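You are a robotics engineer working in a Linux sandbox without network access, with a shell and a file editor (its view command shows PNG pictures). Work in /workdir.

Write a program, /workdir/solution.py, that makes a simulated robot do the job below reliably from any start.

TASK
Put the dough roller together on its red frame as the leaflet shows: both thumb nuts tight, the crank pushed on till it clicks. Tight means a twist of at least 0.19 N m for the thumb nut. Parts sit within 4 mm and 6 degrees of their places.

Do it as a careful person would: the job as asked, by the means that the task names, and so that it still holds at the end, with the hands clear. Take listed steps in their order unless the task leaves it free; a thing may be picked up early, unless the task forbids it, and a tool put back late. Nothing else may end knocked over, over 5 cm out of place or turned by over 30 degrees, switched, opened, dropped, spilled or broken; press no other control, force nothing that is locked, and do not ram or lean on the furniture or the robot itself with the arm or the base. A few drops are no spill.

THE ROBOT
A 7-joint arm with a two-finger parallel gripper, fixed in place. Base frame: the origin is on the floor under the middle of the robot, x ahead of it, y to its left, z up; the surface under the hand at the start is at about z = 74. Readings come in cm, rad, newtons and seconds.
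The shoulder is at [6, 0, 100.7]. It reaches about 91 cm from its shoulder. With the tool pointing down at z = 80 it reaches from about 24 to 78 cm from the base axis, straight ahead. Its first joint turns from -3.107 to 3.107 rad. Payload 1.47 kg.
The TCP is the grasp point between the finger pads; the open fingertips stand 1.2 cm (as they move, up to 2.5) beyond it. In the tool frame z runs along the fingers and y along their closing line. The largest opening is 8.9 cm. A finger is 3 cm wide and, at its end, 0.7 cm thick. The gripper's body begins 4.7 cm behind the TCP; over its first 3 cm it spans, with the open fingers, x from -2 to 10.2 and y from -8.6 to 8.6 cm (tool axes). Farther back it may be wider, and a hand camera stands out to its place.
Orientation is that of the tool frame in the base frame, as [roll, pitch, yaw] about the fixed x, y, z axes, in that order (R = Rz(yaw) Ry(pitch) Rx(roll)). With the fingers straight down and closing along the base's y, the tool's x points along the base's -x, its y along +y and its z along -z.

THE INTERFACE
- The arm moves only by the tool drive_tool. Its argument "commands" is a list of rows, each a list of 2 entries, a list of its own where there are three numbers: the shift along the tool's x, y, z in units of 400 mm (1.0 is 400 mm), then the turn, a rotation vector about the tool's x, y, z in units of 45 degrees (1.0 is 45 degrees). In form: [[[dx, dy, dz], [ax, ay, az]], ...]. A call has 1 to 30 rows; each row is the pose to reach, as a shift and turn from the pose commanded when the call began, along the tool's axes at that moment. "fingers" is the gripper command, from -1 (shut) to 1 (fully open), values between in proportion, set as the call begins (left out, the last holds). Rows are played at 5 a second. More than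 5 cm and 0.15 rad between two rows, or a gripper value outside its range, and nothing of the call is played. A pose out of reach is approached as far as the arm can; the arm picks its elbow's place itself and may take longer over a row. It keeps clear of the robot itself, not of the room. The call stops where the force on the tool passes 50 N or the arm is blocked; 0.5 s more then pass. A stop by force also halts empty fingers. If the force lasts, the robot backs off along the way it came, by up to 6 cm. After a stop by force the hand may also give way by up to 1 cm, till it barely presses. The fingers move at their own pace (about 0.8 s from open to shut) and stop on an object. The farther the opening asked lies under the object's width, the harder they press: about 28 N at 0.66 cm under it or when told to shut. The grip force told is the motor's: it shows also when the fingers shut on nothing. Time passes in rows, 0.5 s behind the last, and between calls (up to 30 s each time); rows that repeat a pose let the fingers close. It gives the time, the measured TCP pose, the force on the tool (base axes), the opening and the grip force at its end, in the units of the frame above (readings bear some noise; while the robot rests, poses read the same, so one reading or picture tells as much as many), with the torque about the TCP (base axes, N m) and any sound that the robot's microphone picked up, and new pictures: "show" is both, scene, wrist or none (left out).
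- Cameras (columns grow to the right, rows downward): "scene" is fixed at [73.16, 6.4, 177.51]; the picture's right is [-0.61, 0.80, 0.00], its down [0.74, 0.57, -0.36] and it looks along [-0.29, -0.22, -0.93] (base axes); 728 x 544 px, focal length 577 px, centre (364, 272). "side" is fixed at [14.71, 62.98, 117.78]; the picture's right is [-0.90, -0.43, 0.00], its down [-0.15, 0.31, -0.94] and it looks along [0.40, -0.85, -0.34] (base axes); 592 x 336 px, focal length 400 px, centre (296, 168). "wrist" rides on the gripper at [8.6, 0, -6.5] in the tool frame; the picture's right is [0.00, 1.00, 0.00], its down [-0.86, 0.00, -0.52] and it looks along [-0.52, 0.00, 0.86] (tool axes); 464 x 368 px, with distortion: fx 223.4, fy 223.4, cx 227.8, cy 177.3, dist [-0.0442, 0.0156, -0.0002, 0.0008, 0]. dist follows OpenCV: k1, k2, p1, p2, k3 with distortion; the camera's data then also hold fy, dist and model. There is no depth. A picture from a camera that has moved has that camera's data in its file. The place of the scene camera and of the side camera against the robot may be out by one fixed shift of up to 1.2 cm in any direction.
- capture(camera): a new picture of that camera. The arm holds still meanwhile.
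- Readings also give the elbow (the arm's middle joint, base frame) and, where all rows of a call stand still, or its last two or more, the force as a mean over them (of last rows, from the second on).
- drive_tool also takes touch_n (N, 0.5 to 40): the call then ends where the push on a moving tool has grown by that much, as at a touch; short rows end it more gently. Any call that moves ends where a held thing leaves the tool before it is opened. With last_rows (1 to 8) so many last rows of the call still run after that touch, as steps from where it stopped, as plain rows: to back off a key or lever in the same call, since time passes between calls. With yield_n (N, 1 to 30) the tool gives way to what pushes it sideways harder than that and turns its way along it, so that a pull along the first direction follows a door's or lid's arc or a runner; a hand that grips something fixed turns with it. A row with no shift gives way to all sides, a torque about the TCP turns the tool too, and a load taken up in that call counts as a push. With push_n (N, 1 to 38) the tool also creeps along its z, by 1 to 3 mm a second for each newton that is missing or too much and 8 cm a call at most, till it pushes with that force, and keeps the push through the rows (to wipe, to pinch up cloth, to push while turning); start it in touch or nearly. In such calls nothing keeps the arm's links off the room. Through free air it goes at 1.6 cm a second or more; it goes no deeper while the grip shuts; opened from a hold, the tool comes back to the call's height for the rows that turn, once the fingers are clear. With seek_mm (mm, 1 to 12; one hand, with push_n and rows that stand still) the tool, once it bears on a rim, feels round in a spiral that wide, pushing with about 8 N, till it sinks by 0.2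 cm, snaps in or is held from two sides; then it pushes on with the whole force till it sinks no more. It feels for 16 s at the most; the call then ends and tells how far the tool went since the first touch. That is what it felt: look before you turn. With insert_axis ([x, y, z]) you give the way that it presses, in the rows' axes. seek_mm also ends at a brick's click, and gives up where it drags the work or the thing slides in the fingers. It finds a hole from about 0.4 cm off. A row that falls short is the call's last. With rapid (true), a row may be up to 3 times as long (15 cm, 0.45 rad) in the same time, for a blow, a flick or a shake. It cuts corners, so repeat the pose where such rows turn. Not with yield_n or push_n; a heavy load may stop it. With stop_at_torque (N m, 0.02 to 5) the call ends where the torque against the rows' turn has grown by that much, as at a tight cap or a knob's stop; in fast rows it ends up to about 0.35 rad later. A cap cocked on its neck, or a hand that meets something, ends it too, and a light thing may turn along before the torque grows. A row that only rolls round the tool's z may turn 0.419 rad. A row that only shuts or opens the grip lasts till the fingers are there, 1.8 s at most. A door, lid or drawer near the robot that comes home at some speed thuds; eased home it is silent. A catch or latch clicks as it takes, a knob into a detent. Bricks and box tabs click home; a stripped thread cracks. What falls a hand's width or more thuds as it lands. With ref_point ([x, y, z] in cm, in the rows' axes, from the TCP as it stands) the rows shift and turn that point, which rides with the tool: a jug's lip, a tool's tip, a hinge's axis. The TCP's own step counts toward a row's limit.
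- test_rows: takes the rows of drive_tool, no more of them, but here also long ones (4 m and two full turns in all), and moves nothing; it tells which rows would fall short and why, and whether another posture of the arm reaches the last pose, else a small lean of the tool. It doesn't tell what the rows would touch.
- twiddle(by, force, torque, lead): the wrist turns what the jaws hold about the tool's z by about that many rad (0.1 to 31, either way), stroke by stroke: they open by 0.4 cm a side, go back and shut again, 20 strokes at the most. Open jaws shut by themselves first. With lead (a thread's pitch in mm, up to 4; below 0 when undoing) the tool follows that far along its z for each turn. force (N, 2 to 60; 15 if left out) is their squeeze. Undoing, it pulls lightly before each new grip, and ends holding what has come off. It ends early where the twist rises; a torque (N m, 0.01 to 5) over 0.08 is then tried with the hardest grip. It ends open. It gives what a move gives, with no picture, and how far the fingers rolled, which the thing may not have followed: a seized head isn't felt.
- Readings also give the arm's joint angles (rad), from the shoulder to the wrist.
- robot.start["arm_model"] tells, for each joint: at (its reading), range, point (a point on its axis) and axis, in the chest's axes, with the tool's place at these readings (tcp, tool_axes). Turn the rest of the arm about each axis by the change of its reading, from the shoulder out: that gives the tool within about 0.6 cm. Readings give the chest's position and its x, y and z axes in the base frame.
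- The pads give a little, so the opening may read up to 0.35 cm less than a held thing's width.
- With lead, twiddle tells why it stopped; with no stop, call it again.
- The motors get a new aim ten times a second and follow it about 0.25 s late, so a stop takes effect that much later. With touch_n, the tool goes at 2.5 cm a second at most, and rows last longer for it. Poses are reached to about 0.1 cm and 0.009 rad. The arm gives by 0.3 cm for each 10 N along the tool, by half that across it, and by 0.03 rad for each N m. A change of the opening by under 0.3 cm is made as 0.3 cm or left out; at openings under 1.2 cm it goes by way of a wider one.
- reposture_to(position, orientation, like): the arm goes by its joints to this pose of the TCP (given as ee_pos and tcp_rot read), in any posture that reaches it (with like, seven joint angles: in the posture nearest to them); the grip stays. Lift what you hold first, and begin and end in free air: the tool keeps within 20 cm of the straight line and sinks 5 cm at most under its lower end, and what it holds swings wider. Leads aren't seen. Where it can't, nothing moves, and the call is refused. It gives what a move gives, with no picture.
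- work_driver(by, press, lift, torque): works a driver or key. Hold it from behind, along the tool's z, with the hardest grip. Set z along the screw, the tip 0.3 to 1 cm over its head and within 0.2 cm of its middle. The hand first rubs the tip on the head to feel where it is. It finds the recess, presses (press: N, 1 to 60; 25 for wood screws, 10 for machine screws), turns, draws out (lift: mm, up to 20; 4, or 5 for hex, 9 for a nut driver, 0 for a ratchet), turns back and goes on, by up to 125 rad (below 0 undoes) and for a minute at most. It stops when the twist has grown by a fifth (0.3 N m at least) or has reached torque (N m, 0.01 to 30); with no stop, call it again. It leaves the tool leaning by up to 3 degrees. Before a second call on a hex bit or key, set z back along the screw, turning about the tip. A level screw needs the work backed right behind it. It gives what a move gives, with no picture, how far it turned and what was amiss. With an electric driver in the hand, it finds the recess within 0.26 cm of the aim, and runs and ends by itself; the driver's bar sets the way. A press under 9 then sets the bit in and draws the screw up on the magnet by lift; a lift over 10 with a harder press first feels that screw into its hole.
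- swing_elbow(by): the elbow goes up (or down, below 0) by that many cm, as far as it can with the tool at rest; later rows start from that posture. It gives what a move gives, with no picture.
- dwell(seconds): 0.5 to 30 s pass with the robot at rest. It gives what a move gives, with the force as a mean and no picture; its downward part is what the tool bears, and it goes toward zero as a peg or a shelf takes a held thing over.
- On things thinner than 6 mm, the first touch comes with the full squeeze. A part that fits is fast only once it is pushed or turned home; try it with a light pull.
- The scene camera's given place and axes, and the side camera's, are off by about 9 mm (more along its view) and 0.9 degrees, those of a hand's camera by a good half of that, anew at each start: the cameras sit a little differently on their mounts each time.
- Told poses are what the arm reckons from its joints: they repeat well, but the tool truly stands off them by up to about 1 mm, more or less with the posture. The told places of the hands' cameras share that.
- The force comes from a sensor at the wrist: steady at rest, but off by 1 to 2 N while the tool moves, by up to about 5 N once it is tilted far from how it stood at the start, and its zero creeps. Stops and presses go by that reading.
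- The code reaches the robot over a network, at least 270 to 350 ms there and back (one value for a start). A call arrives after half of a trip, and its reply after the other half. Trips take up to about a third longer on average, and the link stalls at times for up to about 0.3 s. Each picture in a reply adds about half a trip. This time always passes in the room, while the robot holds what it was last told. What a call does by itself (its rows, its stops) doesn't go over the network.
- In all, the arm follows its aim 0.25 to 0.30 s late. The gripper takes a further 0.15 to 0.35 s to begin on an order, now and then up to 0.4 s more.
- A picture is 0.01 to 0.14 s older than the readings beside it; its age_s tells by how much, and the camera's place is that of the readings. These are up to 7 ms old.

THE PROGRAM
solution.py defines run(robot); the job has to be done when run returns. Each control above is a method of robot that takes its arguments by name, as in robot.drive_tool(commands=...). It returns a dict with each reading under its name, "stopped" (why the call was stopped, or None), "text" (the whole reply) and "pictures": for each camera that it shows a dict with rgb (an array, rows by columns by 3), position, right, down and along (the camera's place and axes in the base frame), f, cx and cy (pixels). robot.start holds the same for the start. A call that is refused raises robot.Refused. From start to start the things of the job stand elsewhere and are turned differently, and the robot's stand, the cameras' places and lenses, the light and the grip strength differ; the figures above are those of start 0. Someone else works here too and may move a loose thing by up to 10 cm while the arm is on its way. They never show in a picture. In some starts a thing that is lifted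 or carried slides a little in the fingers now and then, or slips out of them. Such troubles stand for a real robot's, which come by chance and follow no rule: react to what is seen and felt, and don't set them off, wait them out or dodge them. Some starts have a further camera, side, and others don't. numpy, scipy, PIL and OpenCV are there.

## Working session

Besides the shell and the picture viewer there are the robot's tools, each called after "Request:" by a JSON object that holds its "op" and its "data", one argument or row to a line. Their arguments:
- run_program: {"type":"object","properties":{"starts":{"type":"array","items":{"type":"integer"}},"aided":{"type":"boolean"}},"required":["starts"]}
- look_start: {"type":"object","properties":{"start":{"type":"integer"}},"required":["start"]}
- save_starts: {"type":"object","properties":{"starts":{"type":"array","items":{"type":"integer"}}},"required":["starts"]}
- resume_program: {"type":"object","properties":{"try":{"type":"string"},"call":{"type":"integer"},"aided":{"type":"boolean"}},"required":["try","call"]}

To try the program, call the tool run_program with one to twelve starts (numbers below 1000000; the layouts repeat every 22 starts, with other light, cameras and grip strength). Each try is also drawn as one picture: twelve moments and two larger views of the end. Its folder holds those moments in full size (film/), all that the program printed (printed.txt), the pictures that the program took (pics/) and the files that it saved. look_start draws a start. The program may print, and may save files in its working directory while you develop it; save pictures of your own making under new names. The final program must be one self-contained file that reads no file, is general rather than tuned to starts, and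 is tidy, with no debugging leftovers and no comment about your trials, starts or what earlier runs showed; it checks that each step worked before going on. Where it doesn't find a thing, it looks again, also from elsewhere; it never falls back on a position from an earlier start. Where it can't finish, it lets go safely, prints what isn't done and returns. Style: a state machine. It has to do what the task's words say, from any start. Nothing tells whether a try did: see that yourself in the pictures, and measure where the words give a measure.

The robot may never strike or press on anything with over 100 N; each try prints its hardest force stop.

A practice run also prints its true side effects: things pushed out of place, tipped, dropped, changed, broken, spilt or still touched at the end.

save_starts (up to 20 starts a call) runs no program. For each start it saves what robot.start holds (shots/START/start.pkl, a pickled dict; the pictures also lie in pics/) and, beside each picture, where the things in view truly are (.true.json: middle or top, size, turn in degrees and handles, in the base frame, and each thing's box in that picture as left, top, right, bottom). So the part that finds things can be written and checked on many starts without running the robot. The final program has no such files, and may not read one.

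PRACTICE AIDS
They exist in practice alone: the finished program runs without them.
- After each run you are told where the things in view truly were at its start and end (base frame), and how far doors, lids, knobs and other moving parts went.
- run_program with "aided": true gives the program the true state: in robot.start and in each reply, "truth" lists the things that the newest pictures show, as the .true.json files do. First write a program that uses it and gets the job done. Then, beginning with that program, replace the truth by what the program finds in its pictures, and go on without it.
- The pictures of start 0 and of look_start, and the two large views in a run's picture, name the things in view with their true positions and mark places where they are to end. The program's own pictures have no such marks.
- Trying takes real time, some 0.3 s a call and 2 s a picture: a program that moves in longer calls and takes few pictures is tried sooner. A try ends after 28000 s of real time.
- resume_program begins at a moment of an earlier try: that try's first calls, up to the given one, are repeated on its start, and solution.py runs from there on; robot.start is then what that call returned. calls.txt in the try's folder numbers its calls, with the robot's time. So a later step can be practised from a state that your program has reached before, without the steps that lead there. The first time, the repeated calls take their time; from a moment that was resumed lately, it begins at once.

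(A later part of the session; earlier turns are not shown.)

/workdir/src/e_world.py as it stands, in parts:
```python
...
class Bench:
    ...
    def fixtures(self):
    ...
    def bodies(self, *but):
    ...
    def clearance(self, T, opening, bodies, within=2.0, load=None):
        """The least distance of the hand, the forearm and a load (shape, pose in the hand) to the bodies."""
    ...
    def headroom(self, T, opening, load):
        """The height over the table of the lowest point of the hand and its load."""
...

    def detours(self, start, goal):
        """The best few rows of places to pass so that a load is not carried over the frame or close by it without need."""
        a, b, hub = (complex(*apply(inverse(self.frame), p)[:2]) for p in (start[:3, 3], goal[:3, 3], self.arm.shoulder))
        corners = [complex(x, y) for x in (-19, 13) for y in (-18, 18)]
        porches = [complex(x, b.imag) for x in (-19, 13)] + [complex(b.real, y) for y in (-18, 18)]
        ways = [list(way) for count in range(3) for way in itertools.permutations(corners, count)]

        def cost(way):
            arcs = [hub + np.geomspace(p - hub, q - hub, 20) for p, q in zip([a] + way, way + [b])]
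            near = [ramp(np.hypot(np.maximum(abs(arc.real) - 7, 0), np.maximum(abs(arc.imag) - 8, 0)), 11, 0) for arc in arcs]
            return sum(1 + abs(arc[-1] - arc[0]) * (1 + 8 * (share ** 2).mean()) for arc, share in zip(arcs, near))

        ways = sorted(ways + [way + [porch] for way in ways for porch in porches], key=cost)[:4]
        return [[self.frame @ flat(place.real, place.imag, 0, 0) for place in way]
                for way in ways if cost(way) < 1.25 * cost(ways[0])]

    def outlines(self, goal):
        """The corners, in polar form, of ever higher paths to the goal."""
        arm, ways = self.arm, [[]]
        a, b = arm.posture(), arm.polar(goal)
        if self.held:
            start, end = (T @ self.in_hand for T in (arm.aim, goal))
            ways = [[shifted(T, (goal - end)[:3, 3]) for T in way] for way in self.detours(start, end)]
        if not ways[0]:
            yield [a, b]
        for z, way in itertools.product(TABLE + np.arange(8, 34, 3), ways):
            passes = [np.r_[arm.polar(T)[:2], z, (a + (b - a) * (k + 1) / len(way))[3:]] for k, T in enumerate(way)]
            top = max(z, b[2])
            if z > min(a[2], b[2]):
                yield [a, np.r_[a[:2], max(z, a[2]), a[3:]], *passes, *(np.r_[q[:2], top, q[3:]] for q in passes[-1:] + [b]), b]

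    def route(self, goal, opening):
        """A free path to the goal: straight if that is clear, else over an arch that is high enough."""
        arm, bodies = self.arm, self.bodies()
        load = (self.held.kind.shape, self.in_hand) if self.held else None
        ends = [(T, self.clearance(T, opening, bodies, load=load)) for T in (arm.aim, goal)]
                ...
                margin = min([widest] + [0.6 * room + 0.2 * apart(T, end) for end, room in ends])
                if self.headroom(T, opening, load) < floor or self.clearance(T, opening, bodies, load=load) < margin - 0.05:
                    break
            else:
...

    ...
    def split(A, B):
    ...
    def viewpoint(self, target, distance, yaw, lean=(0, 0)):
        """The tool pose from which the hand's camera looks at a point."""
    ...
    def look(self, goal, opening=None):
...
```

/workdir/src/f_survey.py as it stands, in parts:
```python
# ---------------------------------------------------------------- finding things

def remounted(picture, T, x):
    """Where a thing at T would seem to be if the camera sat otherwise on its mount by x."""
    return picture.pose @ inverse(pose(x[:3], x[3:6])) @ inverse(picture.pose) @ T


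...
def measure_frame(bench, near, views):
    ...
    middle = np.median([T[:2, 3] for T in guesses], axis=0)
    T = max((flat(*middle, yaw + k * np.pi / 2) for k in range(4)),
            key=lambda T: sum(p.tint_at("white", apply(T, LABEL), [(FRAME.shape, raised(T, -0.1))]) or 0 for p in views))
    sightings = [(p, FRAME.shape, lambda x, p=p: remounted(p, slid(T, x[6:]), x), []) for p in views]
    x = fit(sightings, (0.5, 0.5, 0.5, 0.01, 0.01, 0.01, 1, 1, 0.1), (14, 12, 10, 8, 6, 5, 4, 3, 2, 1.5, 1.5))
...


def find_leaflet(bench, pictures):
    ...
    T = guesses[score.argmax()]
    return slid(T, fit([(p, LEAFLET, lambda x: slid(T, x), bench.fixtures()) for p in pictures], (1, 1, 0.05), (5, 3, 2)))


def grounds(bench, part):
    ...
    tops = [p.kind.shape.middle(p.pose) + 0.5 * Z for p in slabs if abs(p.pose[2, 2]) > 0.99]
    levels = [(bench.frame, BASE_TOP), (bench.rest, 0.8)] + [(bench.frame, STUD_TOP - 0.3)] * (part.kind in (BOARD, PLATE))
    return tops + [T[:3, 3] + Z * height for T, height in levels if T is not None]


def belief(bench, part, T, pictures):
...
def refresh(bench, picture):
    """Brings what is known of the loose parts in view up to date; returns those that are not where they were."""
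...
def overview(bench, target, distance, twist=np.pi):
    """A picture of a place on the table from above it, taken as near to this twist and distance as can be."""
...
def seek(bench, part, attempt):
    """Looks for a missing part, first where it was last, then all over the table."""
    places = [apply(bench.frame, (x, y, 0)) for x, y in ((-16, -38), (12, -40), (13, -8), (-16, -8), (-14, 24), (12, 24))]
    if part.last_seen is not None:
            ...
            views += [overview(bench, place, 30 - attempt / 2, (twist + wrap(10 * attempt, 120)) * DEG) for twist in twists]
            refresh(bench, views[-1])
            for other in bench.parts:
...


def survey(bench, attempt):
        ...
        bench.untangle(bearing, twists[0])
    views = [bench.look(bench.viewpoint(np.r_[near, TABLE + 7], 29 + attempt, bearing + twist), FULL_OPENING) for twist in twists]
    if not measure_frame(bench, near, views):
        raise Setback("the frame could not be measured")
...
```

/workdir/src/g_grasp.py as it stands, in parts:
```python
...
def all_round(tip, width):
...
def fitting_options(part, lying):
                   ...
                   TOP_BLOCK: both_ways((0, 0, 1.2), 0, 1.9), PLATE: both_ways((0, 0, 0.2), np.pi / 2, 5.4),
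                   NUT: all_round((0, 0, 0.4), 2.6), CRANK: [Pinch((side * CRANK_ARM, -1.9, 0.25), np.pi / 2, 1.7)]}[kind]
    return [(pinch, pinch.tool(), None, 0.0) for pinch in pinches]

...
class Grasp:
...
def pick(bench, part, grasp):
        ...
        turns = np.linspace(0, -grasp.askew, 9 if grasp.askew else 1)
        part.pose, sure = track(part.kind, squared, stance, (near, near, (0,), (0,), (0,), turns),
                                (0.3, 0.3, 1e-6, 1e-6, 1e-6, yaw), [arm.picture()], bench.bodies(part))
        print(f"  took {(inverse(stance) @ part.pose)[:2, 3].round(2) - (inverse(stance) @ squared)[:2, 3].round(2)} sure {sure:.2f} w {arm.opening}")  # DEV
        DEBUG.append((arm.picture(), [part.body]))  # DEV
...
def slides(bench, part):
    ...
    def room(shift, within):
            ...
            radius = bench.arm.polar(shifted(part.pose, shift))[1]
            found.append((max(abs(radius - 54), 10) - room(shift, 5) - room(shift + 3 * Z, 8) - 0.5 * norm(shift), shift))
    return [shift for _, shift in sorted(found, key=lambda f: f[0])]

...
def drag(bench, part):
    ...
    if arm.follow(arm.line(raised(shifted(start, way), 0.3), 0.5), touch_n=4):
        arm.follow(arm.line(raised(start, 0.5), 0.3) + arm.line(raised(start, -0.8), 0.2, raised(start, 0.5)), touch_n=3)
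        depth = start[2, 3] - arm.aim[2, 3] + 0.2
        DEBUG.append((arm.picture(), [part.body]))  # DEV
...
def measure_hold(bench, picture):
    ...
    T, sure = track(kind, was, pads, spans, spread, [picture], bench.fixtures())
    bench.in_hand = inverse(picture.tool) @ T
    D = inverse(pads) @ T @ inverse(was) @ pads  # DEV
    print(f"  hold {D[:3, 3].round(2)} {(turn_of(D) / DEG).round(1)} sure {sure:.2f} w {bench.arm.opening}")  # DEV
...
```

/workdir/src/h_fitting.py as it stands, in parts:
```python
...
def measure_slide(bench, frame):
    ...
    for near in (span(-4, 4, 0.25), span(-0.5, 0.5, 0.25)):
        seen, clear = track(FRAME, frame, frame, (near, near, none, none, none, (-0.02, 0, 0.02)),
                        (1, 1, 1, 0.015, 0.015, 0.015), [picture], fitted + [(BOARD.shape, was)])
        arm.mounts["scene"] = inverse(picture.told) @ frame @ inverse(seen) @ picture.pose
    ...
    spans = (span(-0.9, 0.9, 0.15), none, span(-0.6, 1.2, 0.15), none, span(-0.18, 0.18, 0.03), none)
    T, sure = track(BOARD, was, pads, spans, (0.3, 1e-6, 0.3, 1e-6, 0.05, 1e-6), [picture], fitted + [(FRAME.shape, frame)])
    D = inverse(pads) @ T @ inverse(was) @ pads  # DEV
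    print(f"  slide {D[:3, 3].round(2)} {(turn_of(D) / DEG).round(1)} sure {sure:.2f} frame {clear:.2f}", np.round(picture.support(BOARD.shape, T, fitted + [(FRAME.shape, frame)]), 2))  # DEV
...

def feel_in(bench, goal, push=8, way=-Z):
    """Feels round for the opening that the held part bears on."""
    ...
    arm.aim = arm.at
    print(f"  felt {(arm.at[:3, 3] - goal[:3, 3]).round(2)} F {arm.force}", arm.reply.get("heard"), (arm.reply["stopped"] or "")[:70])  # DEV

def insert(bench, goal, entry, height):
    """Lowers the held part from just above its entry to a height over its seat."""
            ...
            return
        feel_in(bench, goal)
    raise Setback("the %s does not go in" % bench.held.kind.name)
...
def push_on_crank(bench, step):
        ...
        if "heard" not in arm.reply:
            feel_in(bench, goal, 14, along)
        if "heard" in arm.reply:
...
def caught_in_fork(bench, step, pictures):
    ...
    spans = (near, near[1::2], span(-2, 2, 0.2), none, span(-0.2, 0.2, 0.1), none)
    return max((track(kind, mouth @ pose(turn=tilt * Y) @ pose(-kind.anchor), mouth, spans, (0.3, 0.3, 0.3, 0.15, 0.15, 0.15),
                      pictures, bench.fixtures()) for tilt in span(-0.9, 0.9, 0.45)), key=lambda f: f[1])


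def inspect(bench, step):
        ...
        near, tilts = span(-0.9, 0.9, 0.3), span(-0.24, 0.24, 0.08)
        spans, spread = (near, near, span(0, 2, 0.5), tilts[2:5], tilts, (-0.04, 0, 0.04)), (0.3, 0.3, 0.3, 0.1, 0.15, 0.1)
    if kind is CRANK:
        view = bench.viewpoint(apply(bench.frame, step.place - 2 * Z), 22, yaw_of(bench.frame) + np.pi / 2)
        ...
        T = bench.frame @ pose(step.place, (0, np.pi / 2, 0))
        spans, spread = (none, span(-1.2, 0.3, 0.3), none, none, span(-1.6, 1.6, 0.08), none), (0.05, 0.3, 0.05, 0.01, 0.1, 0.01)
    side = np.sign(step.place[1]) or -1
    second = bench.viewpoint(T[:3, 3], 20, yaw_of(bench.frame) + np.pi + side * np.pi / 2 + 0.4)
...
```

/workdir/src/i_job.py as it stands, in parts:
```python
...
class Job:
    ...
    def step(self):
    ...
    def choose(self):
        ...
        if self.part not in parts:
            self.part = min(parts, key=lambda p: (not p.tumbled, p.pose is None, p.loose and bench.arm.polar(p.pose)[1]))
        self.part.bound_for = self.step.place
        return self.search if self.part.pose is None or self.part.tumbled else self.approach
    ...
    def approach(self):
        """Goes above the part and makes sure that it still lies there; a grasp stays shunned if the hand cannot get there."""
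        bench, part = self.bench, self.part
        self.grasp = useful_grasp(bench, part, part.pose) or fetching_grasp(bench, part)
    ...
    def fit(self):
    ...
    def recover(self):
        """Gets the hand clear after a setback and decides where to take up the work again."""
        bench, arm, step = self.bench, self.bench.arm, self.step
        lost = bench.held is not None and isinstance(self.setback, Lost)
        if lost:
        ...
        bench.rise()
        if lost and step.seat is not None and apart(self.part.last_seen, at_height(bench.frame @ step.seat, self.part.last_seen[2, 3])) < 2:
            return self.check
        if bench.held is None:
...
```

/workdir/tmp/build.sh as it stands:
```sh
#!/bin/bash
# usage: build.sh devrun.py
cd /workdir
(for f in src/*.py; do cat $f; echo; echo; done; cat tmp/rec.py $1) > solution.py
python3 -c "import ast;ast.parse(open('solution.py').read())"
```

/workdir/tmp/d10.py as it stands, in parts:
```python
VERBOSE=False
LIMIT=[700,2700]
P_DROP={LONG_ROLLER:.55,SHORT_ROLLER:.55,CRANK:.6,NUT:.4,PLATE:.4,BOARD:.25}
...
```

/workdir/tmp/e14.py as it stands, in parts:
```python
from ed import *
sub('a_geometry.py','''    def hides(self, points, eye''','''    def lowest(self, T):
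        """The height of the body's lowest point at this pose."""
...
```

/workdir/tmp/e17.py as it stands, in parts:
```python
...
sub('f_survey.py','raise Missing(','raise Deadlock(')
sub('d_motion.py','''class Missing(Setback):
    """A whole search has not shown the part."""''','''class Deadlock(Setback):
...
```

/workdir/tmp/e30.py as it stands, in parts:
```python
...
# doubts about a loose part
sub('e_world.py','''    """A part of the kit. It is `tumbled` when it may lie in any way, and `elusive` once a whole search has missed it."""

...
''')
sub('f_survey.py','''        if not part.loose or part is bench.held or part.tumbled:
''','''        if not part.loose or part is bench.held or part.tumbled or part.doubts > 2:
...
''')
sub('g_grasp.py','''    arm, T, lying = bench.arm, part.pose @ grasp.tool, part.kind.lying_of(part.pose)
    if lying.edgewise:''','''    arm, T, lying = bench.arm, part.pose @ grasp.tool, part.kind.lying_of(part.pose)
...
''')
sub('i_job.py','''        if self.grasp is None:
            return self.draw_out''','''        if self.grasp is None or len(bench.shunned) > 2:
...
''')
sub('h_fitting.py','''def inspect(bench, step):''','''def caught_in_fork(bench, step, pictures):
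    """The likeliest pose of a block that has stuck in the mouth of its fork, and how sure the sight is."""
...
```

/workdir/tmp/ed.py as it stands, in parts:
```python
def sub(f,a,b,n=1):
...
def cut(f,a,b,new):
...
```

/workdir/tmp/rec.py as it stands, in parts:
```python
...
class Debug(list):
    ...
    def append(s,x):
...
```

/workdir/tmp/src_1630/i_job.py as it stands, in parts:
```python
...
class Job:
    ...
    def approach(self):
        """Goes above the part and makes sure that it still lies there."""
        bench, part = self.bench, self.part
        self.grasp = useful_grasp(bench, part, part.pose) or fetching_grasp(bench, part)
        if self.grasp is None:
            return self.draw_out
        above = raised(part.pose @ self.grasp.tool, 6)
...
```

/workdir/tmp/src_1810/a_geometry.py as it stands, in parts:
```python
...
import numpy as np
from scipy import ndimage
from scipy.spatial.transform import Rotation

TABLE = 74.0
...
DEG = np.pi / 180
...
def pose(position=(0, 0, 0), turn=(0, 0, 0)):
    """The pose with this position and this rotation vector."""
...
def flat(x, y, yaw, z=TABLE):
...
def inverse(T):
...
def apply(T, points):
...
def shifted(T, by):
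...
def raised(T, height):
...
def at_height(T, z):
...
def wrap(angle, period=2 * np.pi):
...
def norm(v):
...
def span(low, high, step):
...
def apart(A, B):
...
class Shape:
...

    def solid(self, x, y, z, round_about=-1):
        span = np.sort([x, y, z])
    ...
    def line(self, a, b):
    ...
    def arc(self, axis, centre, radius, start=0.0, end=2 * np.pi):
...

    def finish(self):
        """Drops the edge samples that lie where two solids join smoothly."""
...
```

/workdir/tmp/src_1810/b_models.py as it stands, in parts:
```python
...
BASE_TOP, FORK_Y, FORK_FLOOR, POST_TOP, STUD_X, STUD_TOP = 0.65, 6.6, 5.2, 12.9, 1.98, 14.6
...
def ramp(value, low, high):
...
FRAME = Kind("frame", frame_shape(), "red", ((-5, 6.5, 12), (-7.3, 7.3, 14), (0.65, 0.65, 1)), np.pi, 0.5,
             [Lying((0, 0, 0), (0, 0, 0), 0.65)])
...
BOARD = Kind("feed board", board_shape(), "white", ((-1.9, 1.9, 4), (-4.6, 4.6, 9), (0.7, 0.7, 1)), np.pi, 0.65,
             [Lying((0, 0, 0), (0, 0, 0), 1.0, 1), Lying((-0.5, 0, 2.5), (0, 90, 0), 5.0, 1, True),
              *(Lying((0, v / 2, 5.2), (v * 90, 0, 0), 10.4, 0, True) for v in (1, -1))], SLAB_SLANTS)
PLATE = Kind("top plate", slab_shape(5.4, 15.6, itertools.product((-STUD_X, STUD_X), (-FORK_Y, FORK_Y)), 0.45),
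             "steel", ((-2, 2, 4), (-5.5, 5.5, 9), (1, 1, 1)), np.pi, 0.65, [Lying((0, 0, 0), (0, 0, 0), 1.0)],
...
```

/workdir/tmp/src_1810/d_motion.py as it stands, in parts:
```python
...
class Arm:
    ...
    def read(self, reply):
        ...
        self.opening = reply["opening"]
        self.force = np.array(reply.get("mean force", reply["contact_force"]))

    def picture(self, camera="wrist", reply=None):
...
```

```bash
cd /workdir; python3 - <<'E'
import glob,re,collections,numpy as np
H=collections.defaultdict(list); K=collections.defaultdict(list)
for f in sorted(glob.glob('runs/02[1345]_start*/out.txt')+glob.glob('runs/019_start*/out.txt')):
    cur=None
    for l in open(f):
        m=re.match(r'([a-z\- ]+) # (\d+) t \S+ (\w+)',l)
        if m: cur=(m.group(1),m.group(3))
        m=re.match(r'  hold \[(.*)\] \[(.*)\] sure (\S+)',l)
        if m:
            d=np.array(m.group(1).split(),float); a=np.array(m.group(2).split(),float)
            H[cur].append((float(m.group(3)),np.linalg.norm(d),np.linalg.norm(a),f[5:17]))
        m=re.match(r'  took \[(.*)\] sure (\S+)',l)
        if m: K[cur].append((float(m.group(2)),f[5:17]))
for k in sorted(H):
    v=sorted(H[k]); print(k,len(v),'low',[(x[0],x[3]) for x in v[:3]],'med',v[len(v)//2][0],'shift',np.round(sorted(x[1] for x in v)[-3:],2),'turn',np.round(sorted(x[2] for x in v)[-3:]))
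for k in sorted(K):
    v=sorted(K[k]); print(k,len(v),[x[0] for x in v[:4]],v[len(v)//2][0])
E
```

```text
('brass bearing block', 'fit') 59 low [(0.95, '021_start56/'), (1.35, '021_start57/'), (1.37, '025_start81/')] med 1.62 shift [0.3  0.33 0.86] turn [1. 1. 2.]
('brass bearing block', 'move') 24 low [(1.35, '021_start55/'), (1.41, '019_start51/'), (1.43, '025_start77/')] med 1.72 shift [0.22 0.29 0.36] turn [1. 1. 3.]
('crank', 'fit') 14 low [(0.85, '021_start56/'), (0.88, '025_start76/'), (0.89, '025_start78/')] med 1.08 shift [0.18 0.2  0.22] turn [1. 1. 2.]
('crank', 'move') 3 low [(0.0, '025_start76/'), (1.18, '024_start71/'), (1.25, '025_start83/')] med 1.18 shift [0.05 0.16 0.16] turn [0. 0. 1.]
('feed board', 'fit') 54 low [(0.09, '021_start55/'), (0.2, '019_start50/'), (0.21, '021_start57/')] med 0.34 shift [0.18 0.34 0.4 ] turn [1. 1. 1.]
('feed board', 'move') 101 low [(0.58, '023_start65/'), (0.6, '025_start83/'), (0.68, '021_start54/')] med 0.93 shift [0.34 0.36 0.52] turn [2. 2. 6.]
('long-axled roller', 'fit') 21 low [(1.26, '025_start82/'), (1.28, '019_start45/'), (1.3, '019_start46/')] med 1.32 shift [0.17 0.18 0.21] turn [0. 0. 1.]
('short-axled roller', 'fit') 18 low [(1.16, '019_start46/'), (1.19, '024_start71/'), (1.19, '025_start81/')] med 1.24 shift [0.12 0.12 0.13] turn [0. 0. 1.]
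('spacer block', 'fit') 48 low [(0.57, '019_start50/'), (0.63, '025_start83/'), (0.65, '024_start69/')] med 0.83 shift [0.42 0.47 0.65] turn [5. 7. 7.]
('spacer block', 'move') 18 low [(0.38, '025_start82/'), (0.4, '025_start82/'), (0.41, '025_start82/')] med 1.2 shift [0.66 0.75 0.75] turn [4. 4. 6.]
('thumb nut', 'fit') 32 low [(0.61, '021_start55/'), (0.63, '021_start54/'), (0.66, '021_start54/')] med 0.85 shift [0.16 0.63 0.67] turn [1. 1. 2.]
('thumb nut', 'move') 16 low [(0.67, '021_start54/'), (0.69, '021_start57/'), (0.72, '021_start55/')] med 0.78 shift [0.31 0.37 0.37] turn [ 2.  9. 10.]
('top block', 'fit') 45 low [(0.4, '025_start81/'), (0.4, '025_start81/'), (0.42, '025_start81/')] med 0.98 shift [0.39 0.52 0.86] turn [5. 6. 6.]
('top block', 'move') 15 low [(0.5, '025_start80/'), (0.59, '019_start50/'), (0.7, '024_start75/')] med 1.18 shift [0.35 0.35 0.38] turn [1. 1. 2.]
('top plate', 'fit') 18 low [(0.94, '025_start80/'), (0.95, '024_start75/'), (0.96, '024_start72/')] med 1.01 shift [0.3  0.36 0.51] turn [0. 0. 0.]
('top plate', 'move') 7 low [(0.8, '023_start66/'), (0.83, '025_start81/'), (0.89, '024_start72/')] med 0.92 shift [0.21 0.21 0.34] turn [0. 0. 0.]
('brass bearing block', 'fit') 73 [1.0, 1.12, 1.14, 1.15] 1.64
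('brass bearing block', 'move') 30 [1.39, 1.44, 1.46, 1.47] 1.62
('crank', 'fit') 20 [0.54, 0.6, 0.62, 0.64] 0.8
('crank', 'move') 3 [0.0, 1.26, 1.29] 1.26
('feed board', 'move') 104 [0.41, 0.58, 0.68, 0.68] 0.89
('long-axled roller', 'fit') 32 [0.88, 0.93, 1.0, 1.04] 1.19
('short-axled roller', 'fit') 22 [1.06, 1.1, 1.12, 1.17] 1.28
('spacer block', 'fit') 57 [0.0, 0.69, 0.7, 0.7] 0.85
('spacer block', 'move') 17 [0.65, 0.94, 1.04, 1.06] 1.16
('thumb nut', 'fit') 45 [0.29, 0.39, 0.42, 0.45] 0.63
('thumb nut', 'move') 18 [0.53, 0.58, 0.6, 0.63] 0.78
('top block', 'fit') 47 [0.37, 0.44, 0.49, 0.5] 0.89
('top block', 'move') 16 [0.34, 0.43, 0.43, 0.55] 1.01
('top plate', 'fit') 36 [0.8, 0.8, 0.81, 0.83] 0.93
('top plate', 'move') 7 [0.92, 0.99, 1.03, 1.03] 1.03
```

```bash
cd /workdir; cat > tmp/e31.py <<'E'
from ed import *
import re
sub('a_geometry.py','from scipy import ndimage\n','')
s=open('/workdir/src/a_geometry.py').read()
i=s.index('    def solid('); j=s.index('    def finish(')
blk=s[i:j].replace('span','sides')
open('/workdir/src/a_geometry.py','w').write(s[:i]+blk+s[j:])
sub('d_motion.py','''reply["contact_force"]))
''','''reply["contact_force"]))  # DEV
''')
cut('e_world.py','    def detours(','    def route(','''    def detours(self, start, goal):
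        """The best few rows of places to pass, so that a load does not go over or by the frame without need."""
        places = apply(inverse(self.frame), [start[:3, 3], goal[:3, 3], self.arm.shoulder])
        a, b, hub = places[:, 0] + 1j * places[:, 1]
        corners = [complex(x, y) for x in (-19, 13) for y in (-18, 18)]
        porches = [complex(x, b.imag) for x in (-19, 13)] + [complex(b.real, y) for y in (-18, 18)]
        ways = [list(way) for count in range(3) for way in itertools.permutations(corners, count)]

        def risk(arc):
            near = ramp(np.hypot(np.maximum(abs(arc.real) - 7, 0), np.maximum(abs(arc.imag) - 8, 0)), 11, 0)
            return 1 + abs(arc[-1] - arc[0]) * (1 + 8 * (near ** 2).mean())

        def cost(way):
            return sum(risk(hub + np.geomspace(p - hub, q - hub, 20)) for p, q in zip([a] + way, way + [b]))

        ways = sorted(ways + [way + [porch] for way in ways for porch in porches], key=cost)[:4]
        return [[self.frame @ flat(place.real, place.imag, 0, 0) for place in way]
                for way in ways if cost(way) < 1.25 * cost(ways[0])]

    def outlines(self, goal):
        """The corners, in polar form, of ever higher paths to the goal."""
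        arm, ways = self.arm, [[]]
        a, b = arm.posture(), arm.polar(goal)
        if self.held:
            start, end = (T @ self.in_hand for T in (arm.aim, goal))
            ways = [[shifted(T, (goal - end)[:3, 3]) for T in way] for way in self.detours(start, end)]
        if not ways[0]:
            yield [a, b]
        for z, way in itertools.product(TABLE + np.arange(8, 34, 3), ways):
            passes = [np.r_[arm.polar(T)[:2], z, (a + (b - a) * (k + 1) / len(way))[3:]] for k, T in enumerate(way)]
            ends = [np.r_[q[:2], max(z, b[2]), q[3:]] for q in passes[-1:] + [b]]
            if z > min(a[2], b[2]):
                yield [a, np.r_[a[:2], max(z, a[2]), a[3:]], *passes, *ends, b]

''')
sub('e_world.py','''                if self.headroom(T, opening, load) < floor or self.clearance(T, opening, bodies, load=load) < margin - 0.05:
''','''                if self.headroom(T, opening, load) < floor \\
                        or self.clearance(T, opening, bodies, load=load) < margin - 0.05:
''')
sub('f_survey.py','''    T = max((flat(*middle, yaw + k * np.pi / 2) for k in range(4)),
            key=lambda T: sum(p.tint_at("white", apply(T, LABEL), [(FRAME.shape, raised(T, -0.1))]) or 0 for p in views))
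''','''
    def label_at(U):
        return sum(p.tint_at("white", apply(U, LABEL), [(FRAME.shape, raised(U, -0.1))]) or 0 for p in views)

    T = max((flat(*middle, yaw + k * np.pi / 2) for k in range(4)), key=label_at)
''')
sub('f_survey.py','''    return slid(T, fit([(p, LEAFLET, lambda x: slid(T, x), bench.fixtures()) for p in pictures], (1, 1, 0.05), (5, 3, 2)))
''','''    sightings = [(picture, LEAFLET, lambda x: slid(T, x), bench.fixtures()) for picture in pictures]
    return slid(T, fit(sightings, (1, 1, 0.05), (5, 3, 2)))
''')
sub('f_survey.py','''    levels = [(bench.frame, BASE_TOP), (bench.rest, 0.8)] + [(bench.frame, STUD_TOP - 0.3)] * (part.kind in (BOARD, PLATE))
''','''    levels = [(bench.frame, BASE_TOP), (bench.rest, 0.8)]
    if part.kind in (BOARD, PLATE):
        levels.append((bench.frame, STUD_TOP - 0.3))
''')
cut('f_survey.py','    places = [apply(bench.frame, (x, y, 0))','            refresh(bench, views[-1])','''    places = [apply(bench.frame, (x, y, 0)) for x, y in SEARCH_PLACES]
    if part.last_seen is not None:
        places.sort(key=lambda place: norm(place - part.last_seen[:3, 3]))
        places.insert(0, at_height(part.last_seen, TABLE)[:3, 3])
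    rounds = [((180,), 0.3), ((105, 255), 0.18)][:2 if part.tumbled or part.last_seen is not None else 1]
    ruled_out, distance, turn = [], 30 - attempt / 2, wrap(10 * attempt, 120)
    for place in places:
        views = []
        for twists, least in rounds:
            views += [overview(bench, place, distance, (twist + turn) * DEG) for twist in twists]
''')
sub('f_survey.py','''finding things

''','''finding things

SEARCH_PLACES = ((-16, -38), (12, -40), (13, -8), (-16, -8), (-14, 24), (12, 24))  # in the frame's axes


''')
sub('f_survey.py','''    views = [bench.look(bench.viewpoint(np.r_[near, TABLE + 7], 29 + attempt, bearing + twist), FULL_OPENING) for twist in twists]
''','''    target = np.r_[near, TABLE + 7]
    views = [bench.look(bench.viewpoint(target, 29 + attempt, bearing + twist), FULL_OPENING) for twist in twists]
''')
sub('g_grasp.py','''                   NUT: all_round((0, 0, 0.4), 2.6), CRANK: [''','''                   NUT: all_round((0, 0, 0.4), 2.6),
                   CRANK: [''')
sub('g_grasp.py','''            found.append((max(abs(radius - 54), 10) - room(shift, 5) - room(shift + 3 * Z, 8) - 0.5 * norm(shift), shift))
''','''            gain = room(shift, 5) + room(shift + 3 * Z, 8) + 0.5 * norm(shift)
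            found.append((max(abs(radius - 54), 10) - gain, shift))
''')
sub('g_grasp.py','''        arm.follow(arm.line(raised(start, 0.5), 0.3) + arm.line(raised(start, -0.8), 0.2, raised(start, 0.5)), touch_n=3)
''','''        over = raised(start, 0.5)
        arm.follow(arm.line(over, 0.3) + arm.line(raised(start, -0.8), 0.2, over), touch_n=3)
''')
sub('g_grasp.py','''        part.pose, sure = track(part.kind, squared, stance, (near, near, (0,), (0,), (0,), turns),
                                (0.3, 0.3, 1e-6, 1e-6, 1e-6, yaw), [arm.picture()], bench.bodies(part))
''','''        seen, sure = track(part.kind, squared, stance, (near, near, (0,), (0,), (0,), turns),
                           (0.3, 0.3, 1e-6, 1e-6, 1e-6, yaw), [arm.picture()], bench.bodies(part))
        part.pose = seen if sure > 0.15 else squared
''')
sub('g_grasp.py','''    bench.in_hand = inverse(picture.tool) @ T
''','''    if sure > 0.05:
        bench.in_hand = inverse(picture.tool) @ T
''')
sub('h_fitting.py','''        seen, clear = track(FRAME, frame, frame, (near, near, none, none, none, (-0.02, 0, 0.02)),
                        (1, 1,''','''        seen, clear = track(FRAME, frame, frame, (near, near, none, none, none, (-0.02, 0, 0.02)),
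                            (1, 1,''')
sub('h_fitting.py','''    T, sure = track(BOARD, was, pads, spans, (0.3, 1e-6, 0.3, 1e-6, 0.05, 1e-6), [picture], fitted + [(FRAME.shape, frame)])
''','''    spread = (0.3, 1e-6, 0.3, 1e-6, 0.05, 1e-6)
    T, sure = track(BOARD, was, pads, spans, spread, [picture], fitted + [(FRAME.shape, frame)])
''')
sub('h_fitting.py','def feel_in(bench, goal, push=8, way=-Z):','def feel_in(bench, push=8, way=-Z):')
sub('h_fitting.py','felt {(arm.at[:3, 3] - goal[:3, 3]).round(2)}','felt {(inverse(bench.frame) @ arm.at @ bench.in_hand)[:3, 3].round(2)}')
sub('h_fitting.py','feel_in(bench, goal)','feel_in(bench)')
sub('h_fitting.py','feel_in(bench, goal, 14, along)','feel_in(bench, 14, along)')
sub('h_fitting.py','''    return max((track(kind, mouth @ pose(turn=tilt * Y) @ pose(-kind.anchor), mouth, spans, (0.3, 0.3, 0.3, 0.15, 0.15, 0.15),
                      pictures, bench.fixtures()) for tilt in span(-0.9, 0.9, 0.45)), key=lambda f: f[1])
''','''    spread = (0.3, 0.3, 0.3, 0.15, 0.15, 0.15)
    guesses = [mouth @ pose(turn=tilt * Y) @ pose(-kind.anchor) for tilt in span(-0.9, 0.9, 0.45)]
    return max((track(kind, T, mouth, spans, spread, pictures, bench.fixtures()) for T in guesses), key=lambda f: f[1])
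''')
sub('h_fitting.py','''        spans, spread = (near, near, span(0, 2, 0.5), tilts[2:5], tilts, (-0.04, 0, 0.04)), (0.3, 0.3, 0.3, 0.1, 0.15, 0.1)
''','''        spans = (near, near, span(0, 2, 0.5), tilts[2:5], tilts, (-0.04, 0, 0.04))
        spread = (0.3, 0.3, 0.3, 0.1, 0.15, 0.1)
''')
sub('h_fitting.py','''        spans, spread = (none, span(-1.2, 0.3, 0.3), none, none, span(-1.6, 1.6, 0.08), none), (0.05, 0.3, 0.05, 0.01, 0.1, 0.01)
''','''        spans = (none, span(-1.2, 0.3, 0.3), none, none, span(-1.6, 1.6, 0.08), none)
        spread = (0.05, 0.3, 0.05, 0.01, 0.1, 0.01)
''')
sub('i_job.py','''            self.part = min(parts, key=lambda p: (not p.tumbled, p.pose is None, p.loose and bench.arm.polar(p.pose)[1]))
''','''            self.part = min(parts, key=lambda p: (not p.tumbled, not p.loose, p.loose and bench.arm.polar(p.pose)[1]))
''')
sub('i_job.py','''        """Goes above the part and makes sure that it still lies there; a grasp stays shunned if the hand cannot get there."""
''','''        """Goes above the part and makes sure that it still lies there.

        The grasp stays shunned if the hand cannot get there.
        """
''')
sub('i_job.py','''        bench, arm, step = self.bench, self.bench.arm, self.step
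''','''        bench, step = self.bench, self.step
''')
sub('i_job.py','''        if lost and step.seat is not None and apart(self.part.last_seen, at_height(bench.frame @ step.seat, self.part.last_seen[2, 3])) < 2:
''','''        if lost and step.seat is not None and norm((self.part.last_seen - bench.frame @ step.seat)[:2, 3]) < 2:
''')
E
cd tmp && python3 e31.py && cd .. && python3 tmp/final.py && python3 tmp/lint.py
```

```text
2190 lines
unused global run
```

```bash
cd /workdir; sed -i 's/SEED=5/SEED=6/; s/LIMIT=\[700,2700\]/LIMIT=[700,2500]/' tmp/d10.py; sed -i 's/^P_DROP=.*/P_DROP={LONG_ROLLER:.2,SHORT_ROLLER:.2,CRANK:.5,NUT:.4,PLATE:.4,BOARD:.35}/' tmp/d10.py; tmp/build.sh tmp/d10.py
```

```text
(no output)
```

Request:
{"op": "run_program", "data": {
  "starts": [84,85,86,87,88,89,90,91],
  "aided": true
}}

```text
start 84: the program ran to its end; ended at 1681 s after 477 calls; force stops 0; side effects: none; picture: runs/026_start84/film.png
truly, at the start (base frame, cm): brass bearing block middle [43.8, -35.0, 74.9], turned -39.0 degrees; brass bearing block middle [49.5, -37.3, 74.9], turned -14.0 degrees; spacer block middle [43.3, -46.5, 75.7], turned 46.0 degrees; spacer block middle [38.2, -10.9, 75.7], turned 32.0 degrees; top block middle [51.2, -42.7, 75.2], turned -46.0 degrees; top block middle [68.5, -55.9, 75.2], turned 21.0 degrees; long-axled roller middle [42.5, 10.8, 76.4], turned -11.0 degrees; short-axled roller middle [49.6, 10.4, 76.4], turned -11.0 degrees; feed board middle [71.0, -7.4, 74.5], turned 130.0 degrees; feed board middle [75.3, -43.6, 74.5], turned -78.0 degrees; top plate middle [61.2, 17.0, 74.5], turned 109.0 degrees; crank middle [63.9, -37.3, 74.9], turned 31.0 degrees; thumb nut middle [45.6, -26.3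, 74.7], turned -28.0 degrees; thumb nut middle [74.3, -19.3, 74.7], turned -158.0 degrees; roller rest middle [46.2, 10.6, 75.0], turned -101.0 degrees
truly, at the end (base frame, cm): brass bearing block middle [55.9, -20.0, 80.1], turned 90.0 degrees; brass bearing block middle [55.8, -6.8, 80.1], turned 90.0 degrees; spacer block middle [55.8, -6.8, 82.7], turned 90.0 degrees; spacer block middle [55.8, -20.1, 82.7], turned 90.0 degrees; top block middle [55.8, -20.1, 85.7], turned 90.0 degrees; long-axled roller middle [55.9, -13.7, 80.9], turned -180.0 degrees; short-axled roller middle [55.8, -12.9, 84.4], turned 0.0 degrees; feed board middle [51.4, -13.4, 81.9], turned 90.0 degrees; feed board middle [60.1, -13.4, 81.9], turned 90.0 degrees; top plate middle [55.8, -13.5, 87.4], turned -90.0 degrees; crank middle [55.9, -24.3, 78.7], turned 169.0 degrees; thumb nut middle [57.8, -20.1, 88.7], turned 79.0 degrees; thumb nut middle [53.8, -6.9, 88.7], turned 33.0 degrees; roller rest middle [45.8, 10.7, 75.0], turned -102.0 degrees
drops 10 fails []
real 2260 in calls 1909
MB 318

start 85: the program ran to its end; ended at 1446 s after 389 calls; force stops 0; side effects: none; picture: runs/026_start85/film.png
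truly, at the start (base frame, cm): brass bearing block middle [48.9, -13.3, 74.9], turned 92.0 degrees; brass bearing block middle [70.8, -24.5, 74.9], turned -120.0 degrees; spacer block middle [51.7, -42.6, 75.7], turned 165.0 degrees; spacer block middle [51.2, -30.7, 75.7], turned -96.0 degrees; top block middle [74.9, -29.7, 75.2], turned -161.0 degrees; top block middle [72.3, -14.5, 75.2], turned 57.0 degrees; long-axled roller middle [54.5, 12.7, 76.4], turned -25.0 degrees; short-axled roller middle [61.3, 10.6, 76.4], turned -25.0 degrees; feed board middle [75.7, -6.1, 74.5], turned -15.0 degrees; feed board middle [77.8, -46.8, 74.5], turned 38.0 degrees; top plate middle [72.8, 12.8, 74.5], turned 90.0 degrees; crank middle [66.4, -35.5, 74.9], turned -9.0 degrees; thumb nut middle [45.9, -26.7, 74.7], turned 78.0 degrees; thumb nut middle [56.0, -33.3, 74.7], turned 12.0 degrees; roller rest middle [58.0, 11.6, 75.0], turned -115.0 degrees
truly, at the end (base frame, cm): brass bearing block middle [60.8, -20.1, 80.1], turned 90.0 degrees; brass bearing block middle [60.8, -6.8, 80.1], turned -90.0 degrees; spacer block middle [60.8, -6.8, 82.7], turned -90.0 degrees; spacer block middle [60.8, -20.1, 82.7], turned -90.0 degrees; top block middle [60.8, -6.8, 85.7], turned -90.0 degrees; top block middle [60.8, -20.1, 85.7], turned -91.0 degrees; long-axled roller middle [60.9, -13.7, 80.9], turned -180.0 degrees; short-axled roller middle [60.8, -12.8, 84.4], turned 0.0 degrees; feed board middle [56.4, -13.4, 81.9], turned 90.0 degrees; feed board middle [65.2, -13.4, 81.9], turned -89.0 degrees; top plate middle [60.9, -13.4, 87.4], turned 90.0 degrees; crank middle [60.9, -24.3, 78.7], turned 177.0 degrees; thumb nut middle [62.8, -20.1, 88.7], turned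 66.0 degrees; thumb nut middle [58.8, -6.9, 88.7], turned -2.0 degrees; roller rest middle [58.0, 11.6, 75.0], turned -115.0 degrees
drops 6 fails []
real 1938 in calls 1571
MB 285

start 86: the program ran to its end; ended at 1205 s after 319 calls; force stops 0; side effects: none; picture: runs/026_start86/film.png
truly, at the start (base frame, cm): brass bearing block middle [58.8, -30.5, 74.9], turned 164.0 degrees; brass bearing block middle [71.3, -0.3, 74.9], turned -89.0 degrees; spacer block middle [73.2, -19.3, 75.7], turned 49.0 degrees; spacer block middle [62.8, -39.2, 75.7], turned -89.0 degrees; top block middle [38.7, -15.6, 75.2], turned 78.0 degrees; top block middle [41.2, -31.7, 75.2], turned 141.0 degrees; long-axled roller middle [44.4, 3.9, 76.4], turned -1.0 degrees; short-axled roller middle [51.4, 4.7, 76.4], turned -1.0 degrees; feed board middle [66.2, -9.4, 74.5], turned -86.0 degrees; feed board middle [74.1, -46.6, 74.5], turned -158.0 degrees; top plate middle [66.2, 16.4, 74.5], turned 103.0 degrees; crank middle [71.3, -29.7, 74.9], turned -5.0 degrees; thumb nut middle [38.2, -48.6, 74.7], turned 100.0 degrees; thumb nut middle [58.8, -43.3, 74.7], turned -84.0 degrees
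truly, at the end (base frame, cm): brass bearing block middle [55.9, -20.0, 80.1], turned -90.0 degrees; brass bearing block middle [55.8, -6.8, 80.1], turned -90.0 degrees; spacer block middle [55.8, -6.8, 82.7], turned 90.0 degrees; spacer block middle [55.8, -20.1, 82.7], turned -90.0 degrees; top block middle [55.9, -20.1, 85.7], turned 90.0 degrees; top block middle [55.8, -6.8, 85.7], turned -90.0 degrees; long-axled roller middle [55.9, -13.7, 80.9], turned -180.0 degrees; short-axled roller middle [55.8, -12.9, 84.4], turned 0.0 degrees; feed board middle [51.4, -13.4, 81.9], turned -90.0 degrees; feed board middle [60.1, -13.4, 81.9], turned 90.0 degrees; top plate middle [55.8, -13.4, 87.4], turned 90.0 degrees; crank middle [55.9, -24.3, 78.7], turned 1.0 degrees; thumb nut middle [57.8, -20.1, 88.7], turned 113.0 degrees; thumb nut middle [53.8, -6.9, 88.7], turned -78.0 degrees; roller rest middle [48.0, 4.3, 75.0], turned -91.0 degrees
drops 5 fails []
real 1635 in calls 1339
MB 249

start 87: the program ran to its end; ended at 1367 s after 389 calls; force stops 0; side effects: none; picture: runs/026_start87/film.png
truly, at the start (base frame, cm): brass bearing block middle [74.7, -7.0, 74.9], turned -149.0 degrees; brass bearing block middle [62.5, -34.2, 74.9], turned 98.0 degrees; spacer block middle [55.9, -31.6, 75.7], turned 153.0 degrees; spacer block middle [60.4, -23.8, 75.7], turned -71.0 degrees; top block middle [82.5, -31.6, 75.2], turned 91.0 degrees; top block middle [50.1, -15.7, 75.2], turned 108.0 degrees; long-axled roller middle [60.3, 15.6, 76.4], turned 5.0 degrees; short-axled roller middle [67.2, 17.2, 76.4], turned 5.0 degrees; feed board middle [72.5, 3.0, 74.5], turned -4.0 degrees; feed board middle [82.4, -7.5, 74.5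], turned -106.0 degrees; top plate middle [43.3, 8.6, 74.5], turned 92.0 degrees; crank middle [73.5, -26.5, 74.9], turned 11.0 degrees; thumb nut middle [48.2, -4.2, 74.7], turned -151.0 degrees; thumb nut middle [66.7, -23.5, 74.7], turned 23.0 degrees; chilled dough ball middle [61.7, 41.4, 75.6], turned -108.0 degrees; chilled dough ball middle [62.0, 47.3, 75.6], turned -86.0 degrees
truly, at the end (base frame, cm): brass bearing block middle [65.8, -1.8, 80.1], turned -90.0 degrees; brass bearing block middle [65.8, -15.1, 80.1], turned 90.0 degrees; spacer block middle [65.8, -15.1, 82.7], turned -90.0 degrees; spacer block middle [65.8, -1.8, 82.7], turned -90.0 degrees; top block middle [65.8, -1.8, 85.7], turned 90.0 degrees; top block middle [65.9, -15.1, 85.7], turned 90.0 degrees; long-axled roller middle [65.9, -8.7, 80.9], turned -180.0 degrees; short-axled roller middle [65.8, -7.9, 84.4], turned 0.0 degrees; feed board middle [61.4, -8.4, 81.9], turned -90.0 degrees; feed board middle [70.1, -8.4, 81.9], turned 91.0 degrees; top plate middle [67.3, -8.2, 88.6], turned 93.0 degrees; crank middle [65.9, -19.3, 78.7], turned 176.0 degrees; thumb nut middle [42.2, -5.7, 74.7], turned -61.0 degrees; thumb nut middle [66.7, -23.5, 74.7], turned 23.0 degrees
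drops 5 fails ['top plate']
real 1982 in calls 1527
MB 310

start 88: the program ran to its end; ended at 1873 s after 414 calls; force stops 0; side effects: none; picture: runs/026_start88/film.png
truly, at the start (base frame, cm): brass bearing block middle [58.5, -53.7, 74.9], turned 139.0 degrees; brass bearing block middle [50.3, -48.3, 74.9], turned -135.0 degrees; spacer block middle [39.3, -2.8, 75.7], turned 152.0 degrees; spacer block middle [48.3, -26.1, 75.7], turned -47.0 degrees; top block middle [55.1, -35.1, 75.2], turned 163.0 degrees; top block middle [42.8, -18.9, 75.2], turned -168.0 degrees; long-axled roller middle [43.5, 12.4, 76.4], turned 6.0 degrees; short-axled roller middle [50.4, 14.1, 76.4], turned 6.0 degrees; feed board middle [71.0, -1.7, 74.5], turned 173.0 degrees; feed board middle [71.3, -22.3, 74.5], turned -162.0 degrees; top plate middle [62.4, 16.0, 74.5], turned 69.0 degrees; crank middle [72.5, -31.0, 74.9], turned 9.0 degrees; thumb nut middle [65.3, -40.2, 74.7], turned 36.0 degrees; thumb nut middle [48.1, -34.3, 74.7], turned -180.0 degrees; roller rest middle [47.1, 13.3, 75.0], turned -84.0 degrees
truly, at the end (base frame, cm): brass bearing block middle [55.8, -6.9, 80.1], turned -90.0 degrees; brass bearing block middle [55.8, -20.1, 80.1], turned -90.0 degrees; spacer block middle [55.8, -20.1, 82.7], turned 90.0 degrees; spacer block middle [55.8, -6.8, 82.7], turned 90.0 degrees; top block middle [55.8, -6.9, 85.7], turned -90.0 degrees; top block middle [55.8, -20.1, 85.7], turned -90.0 degrees; long-axled roller middle [55.8, -13.8, 80.9], turned 0.0 degrees; short-axled roller middle [55.7, -13.0, 84.4], turned 0.0 degrees; feed board middle [51.4, -13.4, 81.9], turned -90.0 degrees; feed board middle [58.9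, -13.4, 77.3], turned 90.0 degrees; top plate middle [55.9, -13.5, 87.4], turned -90.0 degrees; crank middle [84.4, -53.3, 74.9], turned 129.0 degrees; thumb nut middle [53.8, -6.9, 88.7], turned 94.0 degrees; thumb nut middle [57.8, -20.1, 88.7], turned 178.0 degrees; leaflet middle [88.7, -14.9, 87.3], turned -89.0 degrees; roller rest middle [46.9, 13.2, 75.0], turned -84.0 degrees
Traceback (most recent call last):
  File "solution.py", line 2237, in call
    if len(s.log)>=LIMIT[0] or time.time()-s.t0>LIMIT[1]: raise Watchdog('limit')
                                                          ^^^^^^^^^^^^^^^^^^^^^^^
<run_path>.Watchdog: limit
drops 9 fails ['feed board']
real 2505 in calls 1833
MB 330

start 89: the program ran to its end; ended at 1347 s after 378 calls; force stops 0; side effects: none; picture: runs/026_start89/film.png
truly, at the start (base frame, cm): brass bearing block middle [56.9, -2.7, 74.9], turned 49.0 degrees; brass bearing block middle [40.4, -20.3, 74.9], turned -15.0 degrees; spacer block middle [74.3, -34.3, 75.7], turned 46.0 degrees; spacer block middle [51.3, -40.4, 75.7], turned 141.0 degrees; top block middle [56.2, -52.2, 75.2], turned 54.0 degrees; top block middle [43.0, -39.7, 75.2], turned 170.0 degrees; long-axled roller middle [42.0, 2.6, 76.4], turned -15.0 degrees; short-axled roller middle [49.1, 1.8, 76.4], turned -15.0 degrees; feed board middle [68.3, -7.4, 74.5], turned -47.0 degrees; feed board middle [66.8, -52.5, 74.5], turned 124.0 degrees; top plate middle [64.1, 12.2, 74.5], turned 109.0 degrees; crank middle [59.9, -41.5, 74.9], turned -5.0 degrees; thumb nut middle [70.1, -22.3, 74.7], turned -27.0 degrees; thumb nut middle [75.2, -43.5, 74.7], turned -170.0 degrees
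truly, at the end (base frame, cm): brass bearing block middle [55.8, -11.8, 80.1], turned 90.0 degrees; brass bearing block middle [55.8, -25.1, 80.1], turned -90.0 degrees; spacer block middle [55.8, -11.8, 82.7], turned 90.0 degrees; spacer block middle [55.9, -25.1, 82.7], turned -90.0 degrees; top block middle [55.8, -11.8, 85.7], turned 90.0 degrees; top block middle [55.8, -25.1, 85.7], turned -90.0 degrees; long-axled roller middle [55.9, -18.7, 80.9], turned 180.0 degrees; short-axled roller middle [55.8, -18.0, 84.4], turned 0.0 degrees; feed board middle [51.4, -18.4, 81.9], turned 90.0 degrees; feed board middle [60.2, -18.4, 81.9], turned 90.0 degrees; top plate middle [55.9, -18.5, 87.4], turned -90.0 degrees; crank middle [55.9, -29.3, 78.7], turned 2.0 degrees; thumb nut middle [57.8, -25.1, 88.7], turned -56.0 degrees; thumb nut middle [53.8, -11.9, 88.7], turned -6.0 degrees; roller rest middle [45.7, 2.2, 75.0], turned -104.0 degrees
drops 10 fails []
real 1709 in calls 1398
MB 282

start 90: the program ran to its end; ended at 1263 s after 276 calls; force stops 0; side effects: none; picture: runs/026_start90/film.png
truly, at the start (base frame, cm): brass bearing block middle [56.4, -37.7, 74.9], turned -150.0 degrees; brass bearing block middle [67.9, -26.6, 74.9], turned 133.0 degrees; spacer block middle [56.0, -31.2, 75.7], turned -26.0 degrees; spacer block middle [36.4, -30.3, 75.7], turned -12.0 degrees; top block middle [66.5, -12.9, 75.2], turned 89.0 degrees; top block middle [69.3, -19.1, 75.2], turned 160.0 degrees; long-axled roller middle [45.3, 29.8, 76.4], turned -10.0 degrees; short-axled roller middle [52.4, 29.5, 76.4], turned -10.0 degrees; feed board middle [68.7, 16.6, 74.5], turned -89.0 degrees; feed board middle [40.4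, -13.1, 74.5], turned -160.0 degrees; top plate middle [68.8, 31.7, 74.5], turned -138.0 degrees; crank middle [56.3, -20.4, 74.9], turned 16.0 degrees; thumb nut middle [79.7, -32.3, 74.7], turned 90.0 degrees; thumb nut middle [59.6, -11.4, 74.7], turned -135.0 degrees
truly, at the end (base frame, cm): brass bearing block middle [55.7, -5.0, 80.4], turned -90.0 degrees; brass bearing block middle [67.9, -26.6, 74.9], turned 133.0 degrees; spacer block middle [56.0, -31.2, 75.7], turned -26.0 degrees; spacer block middle [36.4, -30.3, 75.7], turned -12.0 degrees; top block middle [66.5, -12.9, 75.2], turned 89.0 degrees; top block middle [69.3, -19.1, 75.2], turned 160.0 degrees; long-axled roller middle [45.3, 29.8, 76.4], turned -10.0 degrees; short-axled roller middle [52.4, 29.5, 76.4], turned -10.0 degrees; feed board middle [60.1, 1.6, 81.9], turned -90.0 degrees; feed board middle [51.4, 1.6, 81.9], turned -90.0 degrees; top plate middle [55.8, 1.5, 87.4], turned -90.0 degrees; crank middle [56.3, -20.4, 74.9], turned 16.0 degrees; thumb nut middle [53.8, 8.1, 88.7], turned -41.0 degrees; thumb nut middle [57.8, -5.1, 88.7], turned -131.0 degrees; roller rest middle [48.9, 29.7, 75.0], turned -100.0 degrees
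drops 7 fails ['brass bearing block']
real 1528 in calls 1168
MB 279

start 91: the program ran to its end; ended at 1916 s after 535 calls; force stops 0; side effects: none; picture: runs/026_start91/film.png
truly, at the start (base frame, cm): brass bearing block middle [38.5, -28.9, 74.9], turned 165.0 degrees; brass bearing block middle [52.7, -37.8, 74.9], turned 122.0 degrees; spacer block middle [29.4, -43.1, 75.7], turned -88.0 degrees; spacer block middle [47.1, -35.9, 75.7], turned 156.0 degrees; top block middle [42.0, -56.0, 75.2], turned 39.0 degrees; top block middle [27.1, -38.0, 75.2], turned 47.0 degrees; long-axled roller middle [43.6, -1.2, 76.4], turned -22.0 degrees; short-axled roller middle [50.5, -3.0, 76.4], turned -22.0 degrees; feed board middle [70.1, -18.4, 74.5], turned -162.0 degrees; feed board middle [70.7, -32.1, 74.5], turned -73.0 degrees; top plate middle [77.3, 2.2, 74.5], turned 13.0 degrees; crank middle [61.4, -37.9, 74.9], turned 15.0 degrees; thumb nut middle [52.9, -44.5, 74.7], turned 105.0 degrees; thumb nut middle [68.9, -57.3, 74.7], turned -38.0 degrees
truly, at the end (base frame, cm): brass bearing block middle [55.8, -30.1, 80.1], turned 90.0 degrees; brass bearing block middle [55.8, -16.8, 80.1], turned 90.0 degrees; spacer block middle [55.8, -30.0, 82.7], turned -90.0 degrees; spacer block middle [55.8, -16.8, 82.7], turned -90.0 degrees; top block middle [55.8, -16.9, 85.7], turned -90.0 degrees; top block middle [55.8, -30.1, 85.7], turned -90.0 degrees; long-axled roller middle [55.8, -23.7, 80.9], turned -180.0 degrees; short-axled roller middle [55.8, -22.9, 84.4], turned 0.0 degrees; feed board middle [51.4, -23.4, 81.9], turned 90.0 degrees; feed board middle [60.2, -23.4, 81.9], turned -90.0 degrees; top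 plate middle [55.7, -23.4, 87.4], turned -90.0 degrees; crank middle [55.9, -34.3, 78.7], turned 175.0 degrees; thumb nut middle [57.8, -30.1, 88.7], turned 109.0 degrees; thumb nut middle [53.8, -16.9, 88.7], turned -44.0 degrees; roller rest middle [46.8, -2.0, 75.0], turned -112.0 degrees
drops 15 fails []
real 2407 in calls 1973
MB 358
```

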